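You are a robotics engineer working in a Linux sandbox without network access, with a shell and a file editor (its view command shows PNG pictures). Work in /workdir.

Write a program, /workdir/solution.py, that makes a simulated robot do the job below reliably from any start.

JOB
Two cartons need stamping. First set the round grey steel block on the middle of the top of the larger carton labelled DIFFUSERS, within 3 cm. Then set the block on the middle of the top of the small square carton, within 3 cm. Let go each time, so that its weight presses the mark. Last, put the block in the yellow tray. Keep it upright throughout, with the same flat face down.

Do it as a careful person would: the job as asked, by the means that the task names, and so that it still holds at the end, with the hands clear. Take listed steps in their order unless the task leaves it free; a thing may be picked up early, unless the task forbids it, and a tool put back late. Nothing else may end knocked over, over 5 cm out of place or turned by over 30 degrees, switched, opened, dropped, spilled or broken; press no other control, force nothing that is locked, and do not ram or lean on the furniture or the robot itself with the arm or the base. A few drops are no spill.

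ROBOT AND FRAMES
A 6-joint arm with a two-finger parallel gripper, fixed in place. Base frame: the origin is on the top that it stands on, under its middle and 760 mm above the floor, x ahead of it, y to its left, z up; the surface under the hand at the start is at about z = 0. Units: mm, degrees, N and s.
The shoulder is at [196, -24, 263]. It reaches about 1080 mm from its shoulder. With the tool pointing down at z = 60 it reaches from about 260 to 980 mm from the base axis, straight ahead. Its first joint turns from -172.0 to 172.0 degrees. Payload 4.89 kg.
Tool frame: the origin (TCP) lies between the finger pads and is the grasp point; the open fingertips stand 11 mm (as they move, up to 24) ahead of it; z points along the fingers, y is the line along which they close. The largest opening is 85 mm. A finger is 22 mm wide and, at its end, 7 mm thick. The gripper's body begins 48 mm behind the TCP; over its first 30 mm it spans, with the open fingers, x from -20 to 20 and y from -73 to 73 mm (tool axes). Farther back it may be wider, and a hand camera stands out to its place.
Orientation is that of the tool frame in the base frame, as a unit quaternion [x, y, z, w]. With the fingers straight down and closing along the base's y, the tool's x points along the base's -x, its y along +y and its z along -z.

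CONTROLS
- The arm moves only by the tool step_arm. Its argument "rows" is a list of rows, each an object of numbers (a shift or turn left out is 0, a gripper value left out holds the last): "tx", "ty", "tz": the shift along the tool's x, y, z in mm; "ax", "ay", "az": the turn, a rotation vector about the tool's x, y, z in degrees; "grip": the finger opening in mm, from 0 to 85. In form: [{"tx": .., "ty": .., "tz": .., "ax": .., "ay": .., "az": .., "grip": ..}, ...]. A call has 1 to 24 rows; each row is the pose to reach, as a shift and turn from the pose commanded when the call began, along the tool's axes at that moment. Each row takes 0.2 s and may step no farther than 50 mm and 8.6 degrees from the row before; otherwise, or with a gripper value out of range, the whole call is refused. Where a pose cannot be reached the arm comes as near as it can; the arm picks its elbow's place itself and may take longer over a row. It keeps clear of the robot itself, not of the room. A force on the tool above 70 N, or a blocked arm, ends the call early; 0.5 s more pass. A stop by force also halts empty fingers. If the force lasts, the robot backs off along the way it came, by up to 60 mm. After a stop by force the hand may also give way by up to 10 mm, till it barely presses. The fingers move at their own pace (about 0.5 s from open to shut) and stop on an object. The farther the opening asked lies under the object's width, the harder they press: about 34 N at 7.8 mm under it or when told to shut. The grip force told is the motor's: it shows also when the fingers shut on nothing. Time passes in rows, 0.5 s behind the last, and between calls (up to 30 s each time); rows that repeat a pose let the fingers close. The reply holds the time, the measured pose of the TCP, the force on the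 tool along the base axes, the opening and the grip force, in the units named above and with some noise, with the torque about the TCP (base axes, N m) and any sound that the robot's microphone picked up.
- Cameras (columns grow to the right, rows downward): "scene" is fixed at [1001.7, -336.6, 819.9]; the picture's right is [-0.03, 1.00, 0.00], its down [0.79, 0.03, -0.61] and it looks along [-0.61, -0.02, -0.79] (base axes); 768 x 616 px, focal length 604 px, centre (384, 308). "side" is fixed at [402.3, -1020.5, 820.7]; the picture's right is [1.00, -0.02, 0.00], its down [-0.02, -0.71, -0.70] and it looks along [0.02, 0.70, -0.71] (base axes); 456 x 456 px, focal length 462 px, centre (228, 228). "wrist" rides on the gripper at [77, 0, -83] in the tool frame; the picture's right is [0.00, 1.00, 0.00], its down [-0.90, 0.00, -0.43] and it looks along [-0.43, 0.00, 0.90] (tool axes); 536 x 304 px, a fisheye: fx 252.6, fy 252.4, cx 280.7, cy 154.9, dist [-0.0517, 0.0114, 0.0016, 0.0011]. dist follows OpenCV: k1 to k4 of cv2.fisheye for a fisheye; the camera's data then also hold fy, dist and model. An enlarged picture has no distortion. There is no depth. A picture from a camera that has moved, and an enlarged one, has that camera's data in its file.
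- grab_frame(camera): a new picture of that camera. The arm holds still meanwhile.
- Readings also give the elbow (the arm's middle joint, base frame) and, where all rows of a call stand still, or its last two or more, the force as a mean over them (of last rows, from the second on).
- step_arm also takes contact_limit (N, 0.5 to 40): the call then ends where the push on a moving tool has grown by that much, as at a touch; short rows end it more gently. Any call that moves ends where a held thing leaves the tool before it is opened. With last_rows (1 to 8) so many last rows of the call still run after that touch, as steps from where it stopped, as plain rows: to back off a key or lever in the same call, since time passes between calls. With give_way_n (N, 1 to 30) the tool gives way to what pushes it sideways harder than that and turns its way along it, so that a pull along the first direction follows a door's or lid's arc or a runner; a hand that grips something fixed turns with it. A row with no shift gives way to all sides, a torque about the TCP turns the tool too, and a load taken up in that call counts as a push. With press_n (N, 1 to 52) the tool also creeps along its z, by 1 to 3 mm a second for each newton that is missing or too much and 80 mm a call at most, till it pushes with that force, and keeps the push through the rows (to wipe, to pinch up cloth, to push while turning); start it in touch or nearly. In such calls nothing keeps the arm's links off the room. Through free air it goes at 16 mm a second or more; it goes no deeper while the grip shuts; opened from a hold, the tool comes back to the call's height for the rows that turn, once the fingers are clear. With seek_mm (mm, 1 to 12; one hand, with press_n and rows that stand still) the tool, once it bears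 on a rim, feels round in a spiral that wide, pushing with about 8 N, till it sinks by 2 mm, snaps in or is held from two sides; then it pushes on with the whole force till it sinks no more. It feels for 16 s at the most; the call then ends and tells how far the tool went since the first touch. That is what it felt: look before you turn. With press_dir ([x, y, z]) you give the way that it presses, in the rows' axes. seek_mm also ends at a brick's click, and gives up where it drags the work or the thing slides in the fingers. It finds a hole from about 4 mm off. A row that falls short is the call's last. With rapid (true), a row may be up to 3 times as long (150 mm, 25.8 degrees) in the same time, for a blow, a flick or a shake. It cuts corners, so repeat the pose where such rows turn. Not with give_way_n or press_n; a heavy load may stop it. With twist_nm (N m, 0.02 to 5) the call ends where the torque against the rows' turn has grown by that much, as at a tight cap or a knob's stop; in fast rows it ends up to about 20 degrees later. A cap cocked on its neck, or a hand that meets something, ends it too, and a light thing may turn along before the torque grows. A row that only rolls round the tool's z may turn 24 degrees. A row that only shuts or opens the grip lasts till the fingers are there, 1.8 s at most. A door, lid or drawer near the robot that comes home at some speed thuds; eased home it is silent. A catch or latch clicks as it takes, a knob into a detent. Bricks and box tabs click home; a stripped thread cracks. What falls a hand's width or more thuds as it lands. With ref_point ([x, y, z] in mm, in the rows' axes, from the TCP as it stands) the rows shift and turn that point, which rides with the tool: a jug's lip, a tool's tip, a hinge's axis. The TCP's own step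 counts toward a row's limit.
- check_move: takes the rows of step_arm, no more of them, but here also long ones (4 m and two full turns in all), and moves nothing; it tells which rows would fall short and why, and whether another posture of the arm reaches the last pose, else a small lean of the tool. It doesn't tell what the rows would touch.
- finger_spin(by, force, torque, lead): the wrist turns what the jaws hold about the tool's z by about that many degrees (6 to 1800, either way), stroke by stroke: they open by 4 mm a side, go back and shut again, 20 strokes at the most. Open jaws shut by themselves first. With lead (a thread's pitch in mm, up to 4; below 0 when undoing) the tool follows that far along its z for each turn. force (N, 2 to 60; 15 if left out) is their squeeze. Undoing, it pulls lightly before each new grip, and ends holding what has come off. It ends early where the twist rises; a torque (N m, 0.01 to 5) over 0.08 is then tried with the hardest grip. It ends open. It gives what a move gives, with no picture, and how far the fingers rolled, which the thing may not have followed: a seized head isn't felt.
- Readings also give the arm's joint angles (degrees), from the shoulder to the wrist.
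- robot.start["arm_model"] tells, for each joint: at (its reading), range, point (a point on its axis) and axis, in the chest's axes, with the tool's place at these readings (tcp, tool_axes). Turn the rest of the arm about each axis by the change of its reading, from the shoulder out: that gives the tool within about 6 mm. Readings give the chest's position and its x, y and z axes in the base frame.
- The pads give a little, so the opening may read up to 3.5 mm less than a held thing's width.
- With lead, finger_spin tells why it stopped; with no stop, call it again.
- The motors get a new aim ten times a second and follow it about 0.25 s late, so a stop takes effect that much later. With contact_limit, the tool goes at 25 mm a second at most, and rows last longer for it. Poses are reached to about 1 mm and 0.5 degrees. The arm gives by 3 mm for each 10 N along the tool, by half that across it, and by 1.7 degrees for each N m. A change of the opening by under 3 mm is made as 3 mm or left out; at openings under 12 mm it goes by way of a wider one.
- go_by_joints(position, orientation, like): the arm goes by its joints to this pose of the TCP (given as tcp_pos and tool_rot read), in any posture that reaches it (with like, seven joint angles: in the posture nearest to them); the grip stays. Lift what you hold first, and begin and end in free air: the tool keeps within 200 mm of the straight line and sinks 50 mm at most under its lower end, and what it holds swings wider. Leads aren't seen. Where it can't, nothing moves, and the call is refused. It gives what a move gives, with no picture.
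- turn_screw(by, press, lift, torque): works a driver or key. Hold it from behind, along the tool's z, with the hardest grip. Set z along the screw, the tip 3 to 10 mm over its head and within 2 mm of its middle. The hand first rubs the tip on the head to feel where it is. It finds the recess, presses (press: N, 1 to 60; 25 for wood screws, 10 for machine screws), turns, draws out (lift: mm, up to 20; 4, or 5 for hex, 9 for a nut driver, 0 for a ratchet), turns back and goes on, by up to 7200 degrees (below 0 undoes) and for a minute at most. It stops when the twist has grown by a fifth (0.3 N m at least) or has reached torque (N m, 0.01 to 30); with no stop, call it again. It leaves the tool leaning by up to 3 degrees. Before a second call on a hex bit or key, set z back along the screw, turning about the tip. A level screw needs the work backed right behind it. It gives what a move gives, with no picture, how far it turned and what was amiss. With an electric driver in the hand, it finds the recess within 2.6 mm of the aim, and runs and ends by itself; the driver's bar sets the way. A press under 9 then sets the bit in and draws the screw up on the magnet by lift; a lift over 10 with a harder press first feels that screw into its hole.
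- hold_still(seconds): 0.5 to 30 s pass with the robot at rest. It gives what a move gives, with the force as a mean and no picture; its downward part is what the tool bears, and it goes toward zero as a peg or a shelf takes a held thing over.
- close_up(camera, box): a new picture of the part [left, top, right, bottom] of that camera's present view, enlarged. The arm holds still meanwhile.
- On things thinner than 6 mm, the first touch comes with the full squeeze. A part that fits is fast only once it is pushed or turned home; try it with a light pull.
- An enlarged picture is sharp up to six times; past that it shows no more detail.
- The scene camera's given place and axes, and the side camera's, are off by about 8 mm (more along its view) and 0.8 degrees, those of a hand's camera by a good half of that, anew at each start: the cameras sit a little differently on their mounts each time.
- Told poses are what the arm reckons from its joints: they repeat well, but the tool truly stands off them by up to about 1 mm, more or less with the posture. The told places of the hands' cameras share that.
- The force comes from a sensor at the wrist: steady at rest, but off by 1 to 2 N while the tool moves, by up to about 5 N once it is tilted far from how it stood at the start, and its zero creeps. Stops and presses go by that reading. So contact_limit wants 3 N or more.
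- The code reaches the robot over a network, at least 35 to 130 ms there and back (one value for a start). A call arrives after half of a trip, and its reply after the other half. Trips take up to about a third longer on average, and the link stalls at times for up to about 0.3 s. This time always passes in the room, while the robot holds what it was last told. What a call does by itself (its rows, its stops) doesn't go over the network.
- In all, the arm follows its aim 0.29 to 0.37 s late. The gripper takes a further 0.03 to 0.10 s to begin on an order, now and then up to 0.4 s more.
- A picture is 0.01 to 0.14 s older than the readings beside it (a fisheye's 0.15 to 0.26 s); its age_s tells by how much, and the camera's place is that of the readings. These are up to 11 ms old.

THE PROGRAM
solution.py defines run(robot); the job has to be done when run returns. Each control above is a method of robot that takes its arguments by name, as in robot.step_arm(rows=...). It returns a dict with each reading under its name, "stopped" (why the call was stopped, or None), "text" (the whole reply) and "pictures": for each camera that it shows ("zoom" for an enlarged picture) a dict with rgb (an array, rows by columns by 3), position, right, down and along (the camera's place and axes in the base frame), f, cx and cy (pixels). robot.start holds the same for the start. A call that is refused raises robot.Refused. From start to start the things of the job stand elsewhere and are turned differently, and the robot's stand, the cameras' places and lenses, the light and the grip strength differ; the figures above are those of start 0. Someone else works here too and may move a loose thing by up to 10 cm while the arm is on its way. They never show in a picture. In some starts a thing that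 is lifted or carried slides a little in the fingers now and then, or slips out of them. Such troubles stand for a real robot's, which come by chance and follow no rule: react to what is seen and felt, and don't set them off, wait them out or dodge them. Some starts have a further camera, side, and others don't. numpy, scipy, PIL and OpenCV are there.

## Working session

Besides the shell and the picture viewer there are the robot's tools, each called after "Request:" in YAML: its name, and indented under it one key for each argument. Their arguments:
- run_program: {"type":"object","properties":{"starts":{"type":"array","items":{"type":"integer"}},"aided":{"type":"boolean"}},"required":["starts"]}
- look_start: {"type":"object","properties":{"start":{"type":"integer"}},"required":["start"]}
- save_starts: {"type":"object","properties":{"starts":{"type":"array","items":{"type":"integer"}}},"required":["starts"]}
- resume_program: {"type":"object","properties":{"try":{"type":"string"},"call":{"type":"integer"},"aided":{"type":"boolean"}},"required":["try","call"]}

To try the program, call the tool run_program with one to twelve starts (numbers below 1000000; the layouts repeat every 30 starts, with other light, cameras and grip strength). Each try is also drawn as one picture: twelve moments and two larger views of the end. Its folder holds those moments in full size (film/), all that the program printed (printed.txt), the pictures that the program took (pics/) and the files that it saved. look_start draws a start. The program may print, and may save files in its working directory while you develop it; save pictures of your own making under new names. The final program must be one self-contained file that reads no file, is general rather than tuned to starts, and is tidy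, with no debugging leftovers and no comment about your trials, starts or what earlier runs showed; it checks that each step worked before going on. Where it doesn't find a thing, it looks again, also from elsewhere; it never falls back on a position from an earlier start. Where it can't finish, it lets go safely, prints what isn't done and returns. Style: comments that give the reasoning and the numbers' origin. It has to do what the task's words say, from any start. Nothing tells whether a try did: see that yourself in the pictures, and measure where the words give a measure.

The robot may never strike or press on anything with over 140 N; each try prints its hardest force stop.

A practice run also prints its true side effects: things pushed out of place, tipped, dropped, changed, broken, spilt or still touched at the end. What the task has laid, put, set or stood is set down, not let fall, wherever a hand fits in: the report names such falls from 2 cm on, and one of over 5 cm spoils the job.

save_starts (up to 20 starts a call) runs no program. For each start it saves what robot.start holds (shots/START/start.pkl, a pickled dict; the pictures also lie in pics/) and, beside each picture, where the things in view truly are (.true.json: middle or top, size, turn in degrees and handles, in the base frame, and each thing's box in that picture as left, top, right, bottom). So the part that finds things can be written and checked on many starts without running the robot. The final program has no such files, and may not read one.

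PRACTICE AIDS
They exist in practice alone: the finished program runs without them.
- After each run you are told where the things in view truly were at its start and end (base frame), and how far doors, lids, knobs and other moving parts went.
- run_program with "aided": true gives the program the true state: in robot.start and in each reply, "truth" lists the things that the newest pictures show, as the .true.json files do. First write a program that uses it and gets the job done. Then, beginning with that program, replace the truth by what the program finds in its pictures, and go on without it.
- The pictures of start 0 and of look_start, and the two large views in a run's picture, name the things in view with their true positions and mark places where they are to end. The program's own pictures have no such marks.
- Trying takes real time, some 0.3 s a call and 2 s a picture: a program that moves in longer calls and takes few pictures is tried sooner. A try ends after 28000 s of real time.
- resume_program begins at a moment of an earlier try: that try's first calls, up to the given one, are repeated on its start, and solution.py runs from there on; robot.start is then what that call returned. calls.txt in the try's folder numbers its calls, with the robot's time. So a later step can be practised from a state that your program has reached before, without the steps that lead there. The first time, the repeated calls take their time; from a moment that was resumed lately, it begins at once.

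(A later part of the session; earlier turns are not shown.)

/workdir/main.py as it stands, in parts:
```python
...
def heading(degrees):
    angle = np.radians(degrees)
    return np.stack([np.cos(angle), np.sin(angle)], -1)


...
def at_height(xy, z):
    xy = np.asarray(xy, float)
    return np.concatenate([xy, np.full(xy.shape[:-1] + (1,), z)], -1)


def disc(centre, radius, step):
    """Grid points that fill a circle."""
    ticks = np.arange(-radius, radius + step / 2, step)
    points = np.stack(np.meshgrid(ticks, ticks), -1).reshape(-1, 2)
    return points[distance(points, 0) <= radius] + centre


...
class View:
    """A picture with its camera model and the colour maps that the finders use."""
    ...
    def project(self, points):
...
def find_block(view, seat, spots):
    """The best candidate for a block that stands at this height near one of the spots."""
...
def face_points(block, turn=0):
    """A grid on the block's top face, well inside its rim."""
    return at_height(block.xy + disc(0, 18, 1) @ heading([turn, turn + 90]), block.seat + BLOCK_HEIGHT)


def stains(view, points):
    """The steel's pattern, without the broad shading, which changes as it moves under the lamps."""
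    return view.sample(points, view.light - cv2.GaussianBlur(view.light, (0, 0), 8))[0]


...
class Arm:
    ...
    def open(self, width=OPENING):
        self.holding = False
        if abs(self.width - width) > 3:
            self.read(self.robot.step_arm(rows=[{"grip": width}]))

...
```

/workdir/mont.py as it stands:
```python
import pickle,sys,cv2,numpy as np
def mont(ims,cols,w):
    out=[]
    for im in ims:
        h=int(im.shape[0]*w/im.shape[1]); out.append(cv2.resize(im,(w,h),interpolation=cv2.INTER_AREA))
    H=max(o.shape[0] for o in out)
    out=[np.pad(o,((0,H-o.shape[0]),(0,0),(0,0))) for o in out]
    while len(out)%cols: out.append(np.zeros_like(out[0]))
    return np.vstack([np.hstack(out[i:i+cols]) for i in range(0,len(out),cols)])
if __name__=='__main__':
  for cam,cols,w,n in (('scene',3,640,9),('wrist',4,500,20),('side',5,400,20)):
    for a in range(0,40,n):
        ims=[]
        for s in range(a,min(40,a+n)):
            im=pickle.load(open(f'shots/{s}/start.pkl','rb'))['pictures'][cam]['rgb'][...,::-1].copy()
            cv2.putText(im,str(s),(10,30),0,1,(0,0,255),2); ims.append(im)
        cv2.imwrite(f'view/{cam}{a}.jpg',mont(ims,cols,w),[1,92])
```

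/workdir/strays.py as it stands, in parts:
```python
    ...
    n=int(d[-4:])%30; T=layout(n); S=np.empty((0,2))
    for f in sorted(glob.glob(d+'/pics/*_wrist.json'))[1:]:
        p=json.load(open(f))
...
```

View /workdir/view/verify_022.jpg

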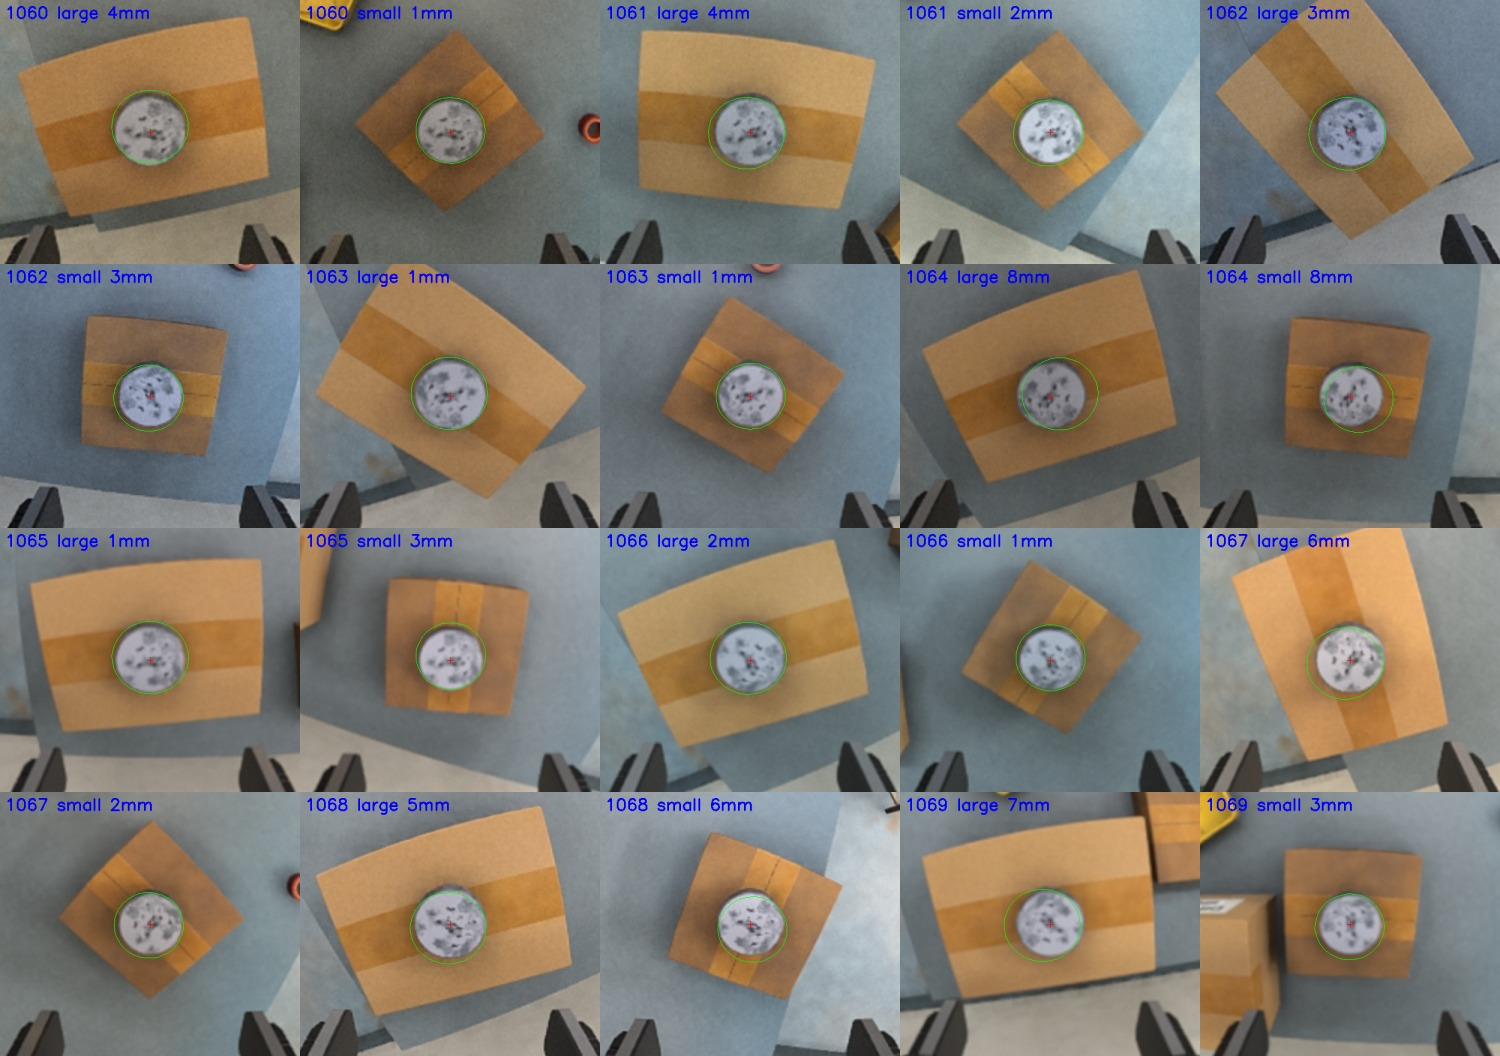

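View /workdir/view/verify_023.jpg

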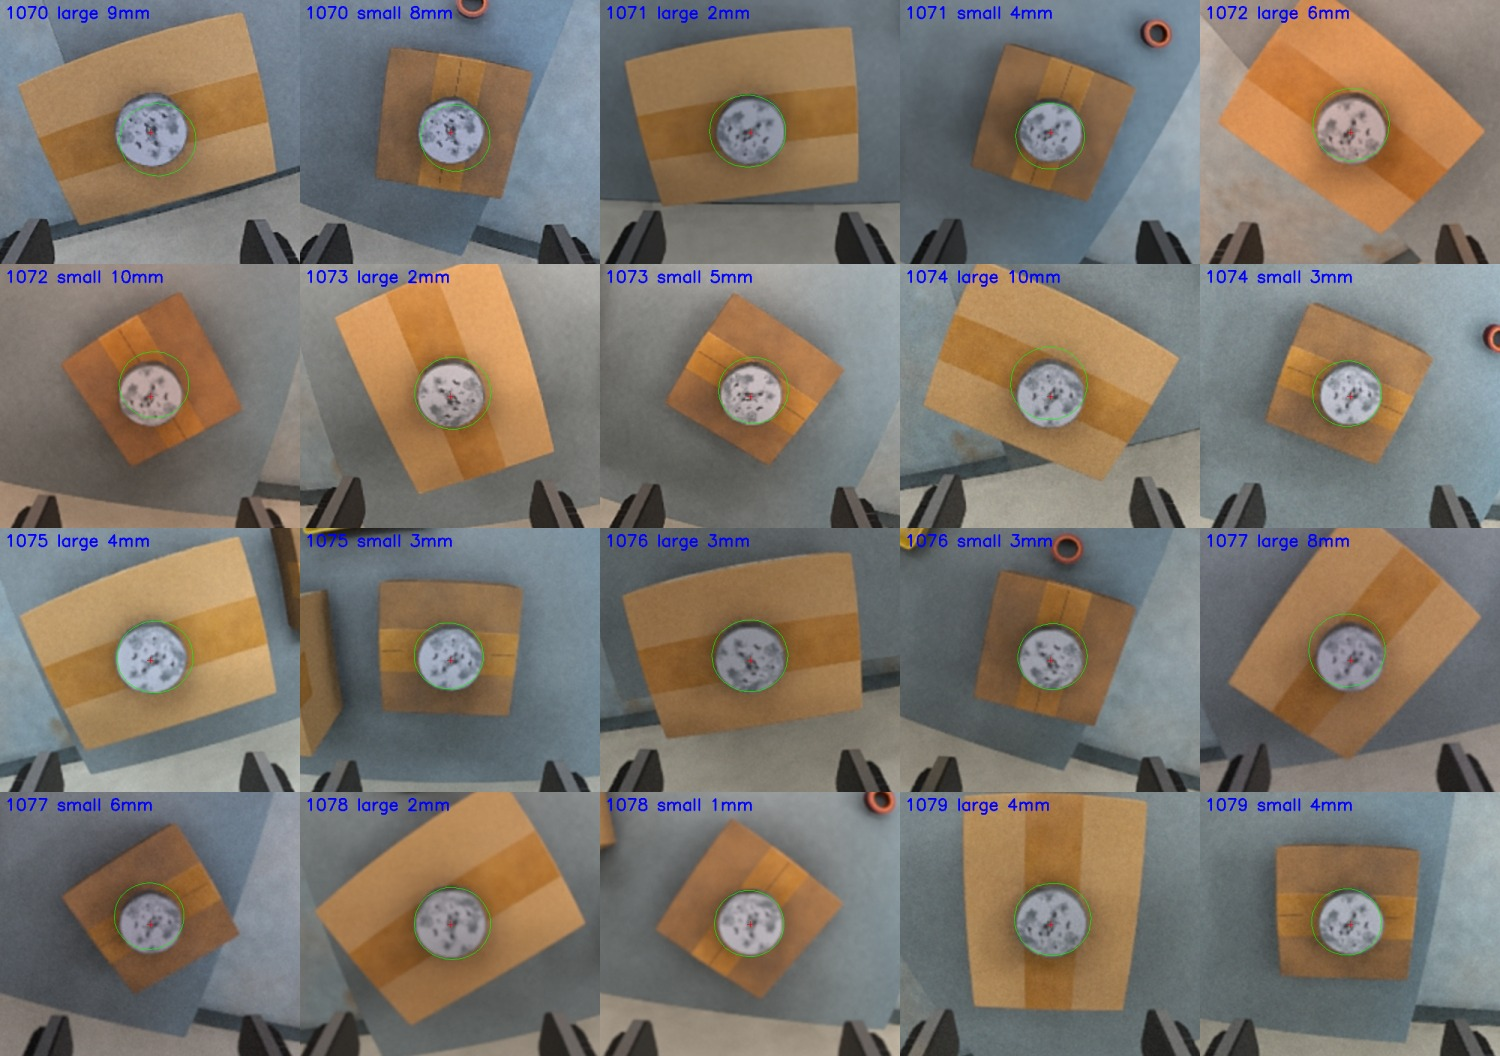

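View /workdir/runs/023_start1073/film.png

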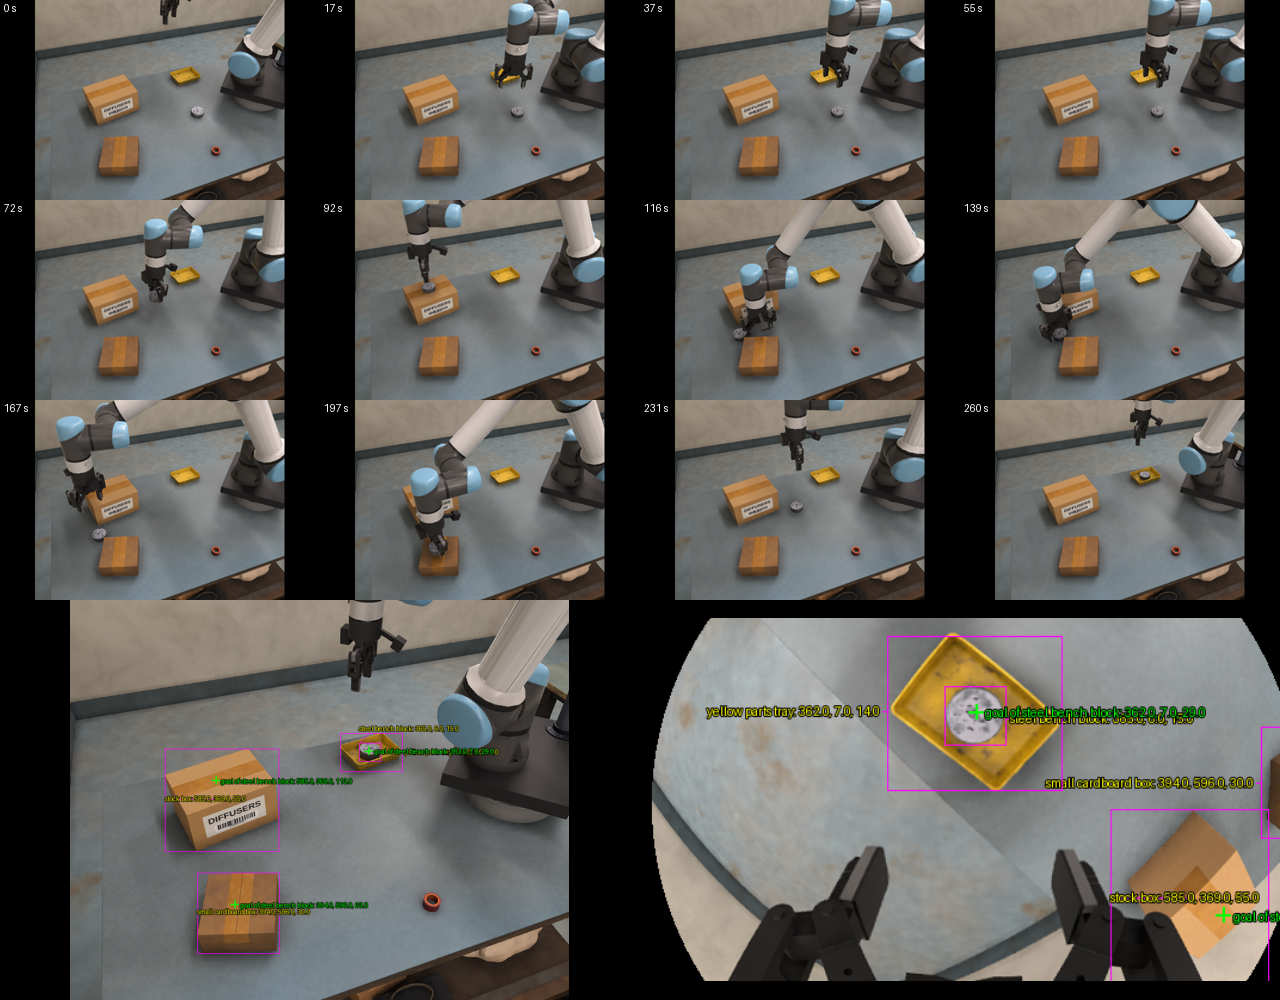

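```bash
cd /workdir && ls runs/023_start1073/pics | tail -8; tail -5 runs/023_start1073/calls.txt; grep -c . runs/023_start1073/calls.txt; ls runs/023_start1073/pics/*_wrist.png | wc -l; awk '{print $4}' runs/023_start1073/calls.txt | sort | uniq -c
cat > facecheck.py <<'EOF'
import glob,json,numpy as np,cv2
from main import *
from mont import mont
def load(f):
    p=json.load(open(f)); bgr=cv2.imread(f[:-4]+'png'); p['rgb']=bgr[...,::-1]; return View(p),bgr
def first(files,seat):
    for f in files:
        v,bgr=load(f)
        if v.eye[2]>380 : continue
        b=find_block(v,seat,disc(v.eye[:2],170,4))
        if b and b.score>0.8: return b,bgr,f
def patch(b,bgr,turn=0):
    g=np.arange(-32,32,0.45); X,Y=np.meshgrid(g,g)
    P=at_height(b.xy+np.stack([X,-Y],-1)@heading([turn,turn+90]),b.seat+22)
    return cv2.remap(bgr,b.view.project(P).astype(np.float32),None,cv2.INTER_CUBIC)
ims=[]
for d in sorted(glob.glob('runs/02[123]_start*')):
    fs=sorted(glob.glob(d+'/pics/*_wrist.json'))
    a,A,fa=first(fs[1:],0); z,Z,fz=first(fs[::-1][:3],4)
    turns=np.array([face_points(z,t) for t in range(0,360,3)])
    m=np.corrcoef(stains(a.view,face_points(a)),stains(z.view,turns))[0,1:]
    print(d[-4:],fa[-14:-11],fz[-14:-11],f'{m.max():.2f}')
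    im=np.hstack([patch(a,A),patch(z,Z,3*m.argmax())]); cv2.putText(im,f'{d[-4:]} {m.max():.2f}',(2,14),0,.5,(255,0,0),1); ims.append(im)
cv2.imwrite('view/faces.jpg',np.vstack([np.hstack(ims[i:i+5]) for i in range(0,30,5)]))
EOF
OMP_NUM_THREADS=1 python facecheck.py | paste - - - - -
```

```text
266_wrist.json
266_wrist.png
268_wrist.json
268_wrist.png
271_wrist.json
271_wrist.png
277_wrist.json
277_wrist.png
240 255.8 s step_arm
241 257.9 s step_arm
242 257.9 s check_move
243 259.8 s step_arm
244 259.8 s grab_frame
244
67
     60 check_move
     66 grab_frame
    118 step_arm
1050 005 144 0.98	1051 005 189 0.97	1052 005 150 0.98	1053 005 165 0.98	1054 004 153 0.92
1055 005 200 0.96	1056 005 173 0.98	1057 005 164 0.96	1058 004 148 0.96	1059 004 157 0.98
1060 004 194 0.98	1061 005 173 0.96	1062 005 152 0.93	1063 005 166 0.97	1064 005 152 0.97
1065 005 161 0.97	1066 005 195 0.95	1067 005 146 0.97	1068 004 167 0.98	1069 004 135 0.97
1070 005 156 0.99	1071 007 151 0.96	1072 005 158 0.98	1073 005 277 0.95	1074 005 151 0.98
1075 004 143 0.98	1076 005 185 0.99	1077 005 171 0.98	1078 005 233 0.98	1079 005 193 0.97
```

View /workdir/view/faces.jpg

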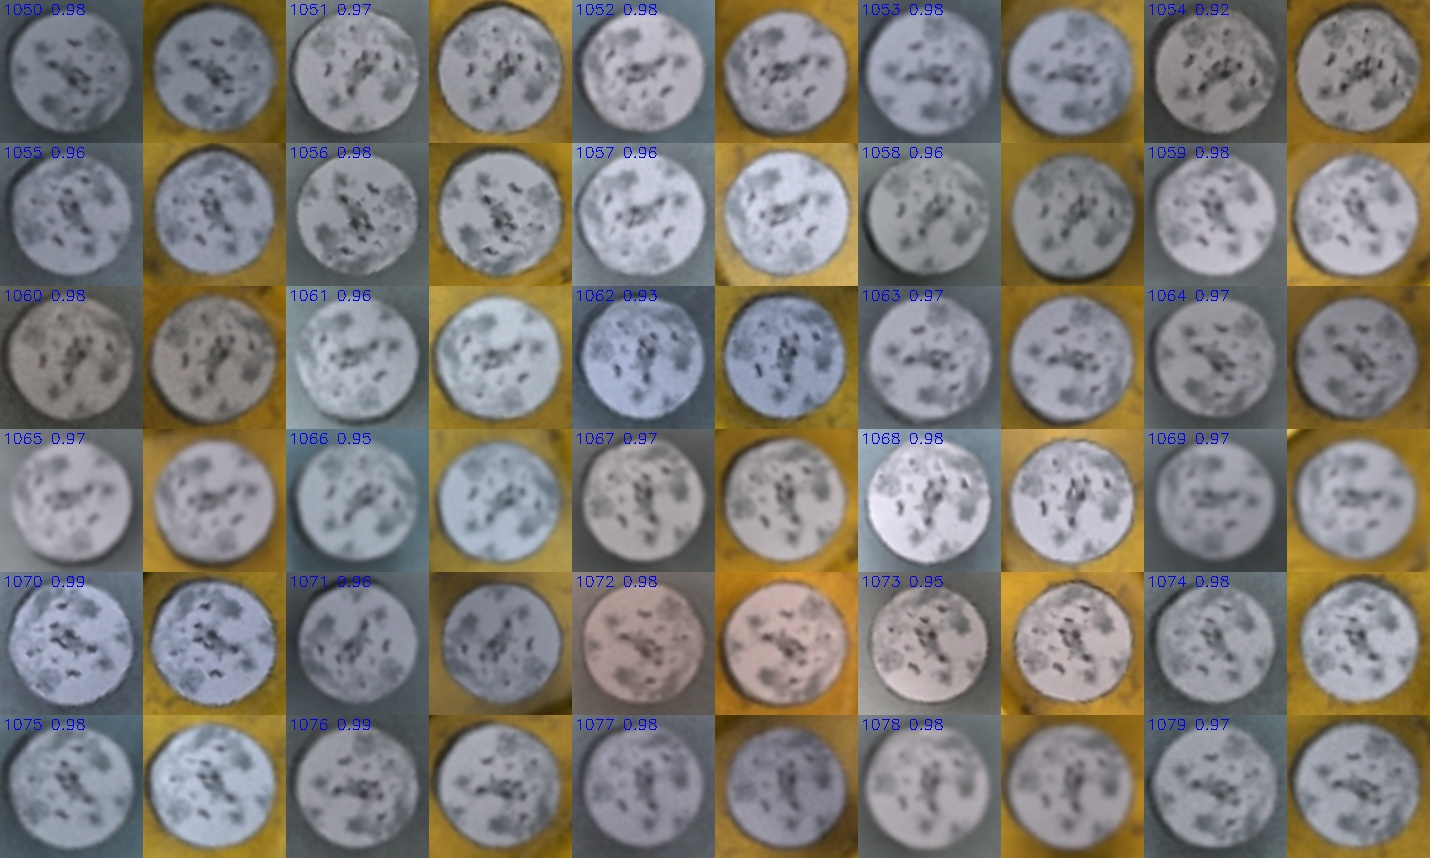

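View /workdir/runs/022_start1060/film.png

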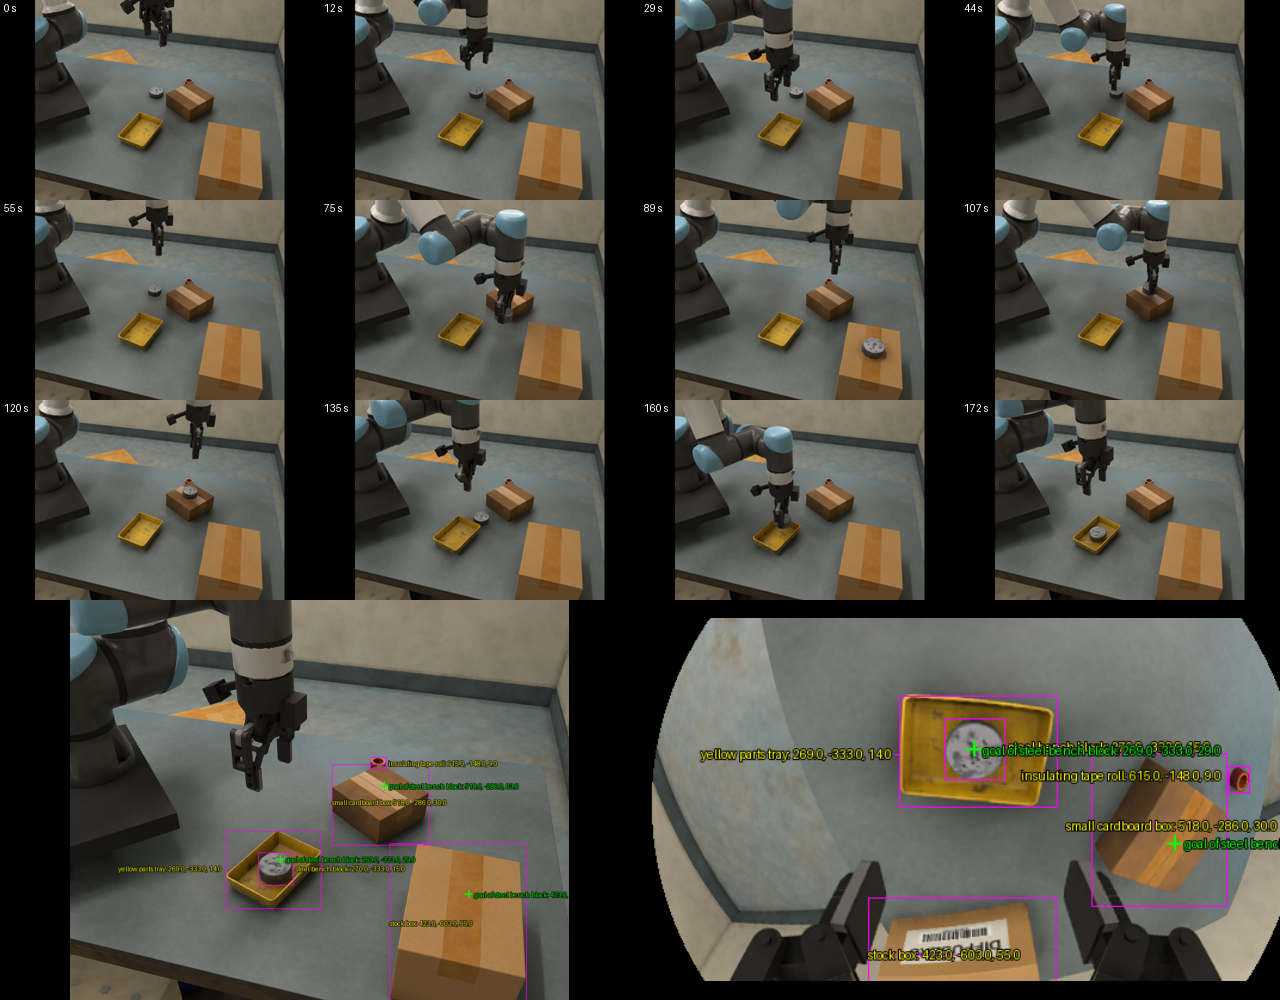

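```bash
cd /workdir && cmp solution.py main_v5.py && echo same && grep -n -i "truth\|pickle\|imwrite\|imread\|json\|start [0-9]\|trial" solution.py; grep -n "print(" solution.py
```

```text
same
740:        print("The wrist camera could not be calibrated; its told place is used.")
899:                print("The block slid in the fingers; it was set down for a new grip.")
955:                print("The block slipped out of the fingers.")
975:            print(f"The block was set down and let go: {self.todo.pop(0).name}.")
983:            print("The block slipped out of the fingers.")
992:        print(f"Stopped: {trouble}. Not done: {', '.join(shape.name for shape in job.todo)}.")
```

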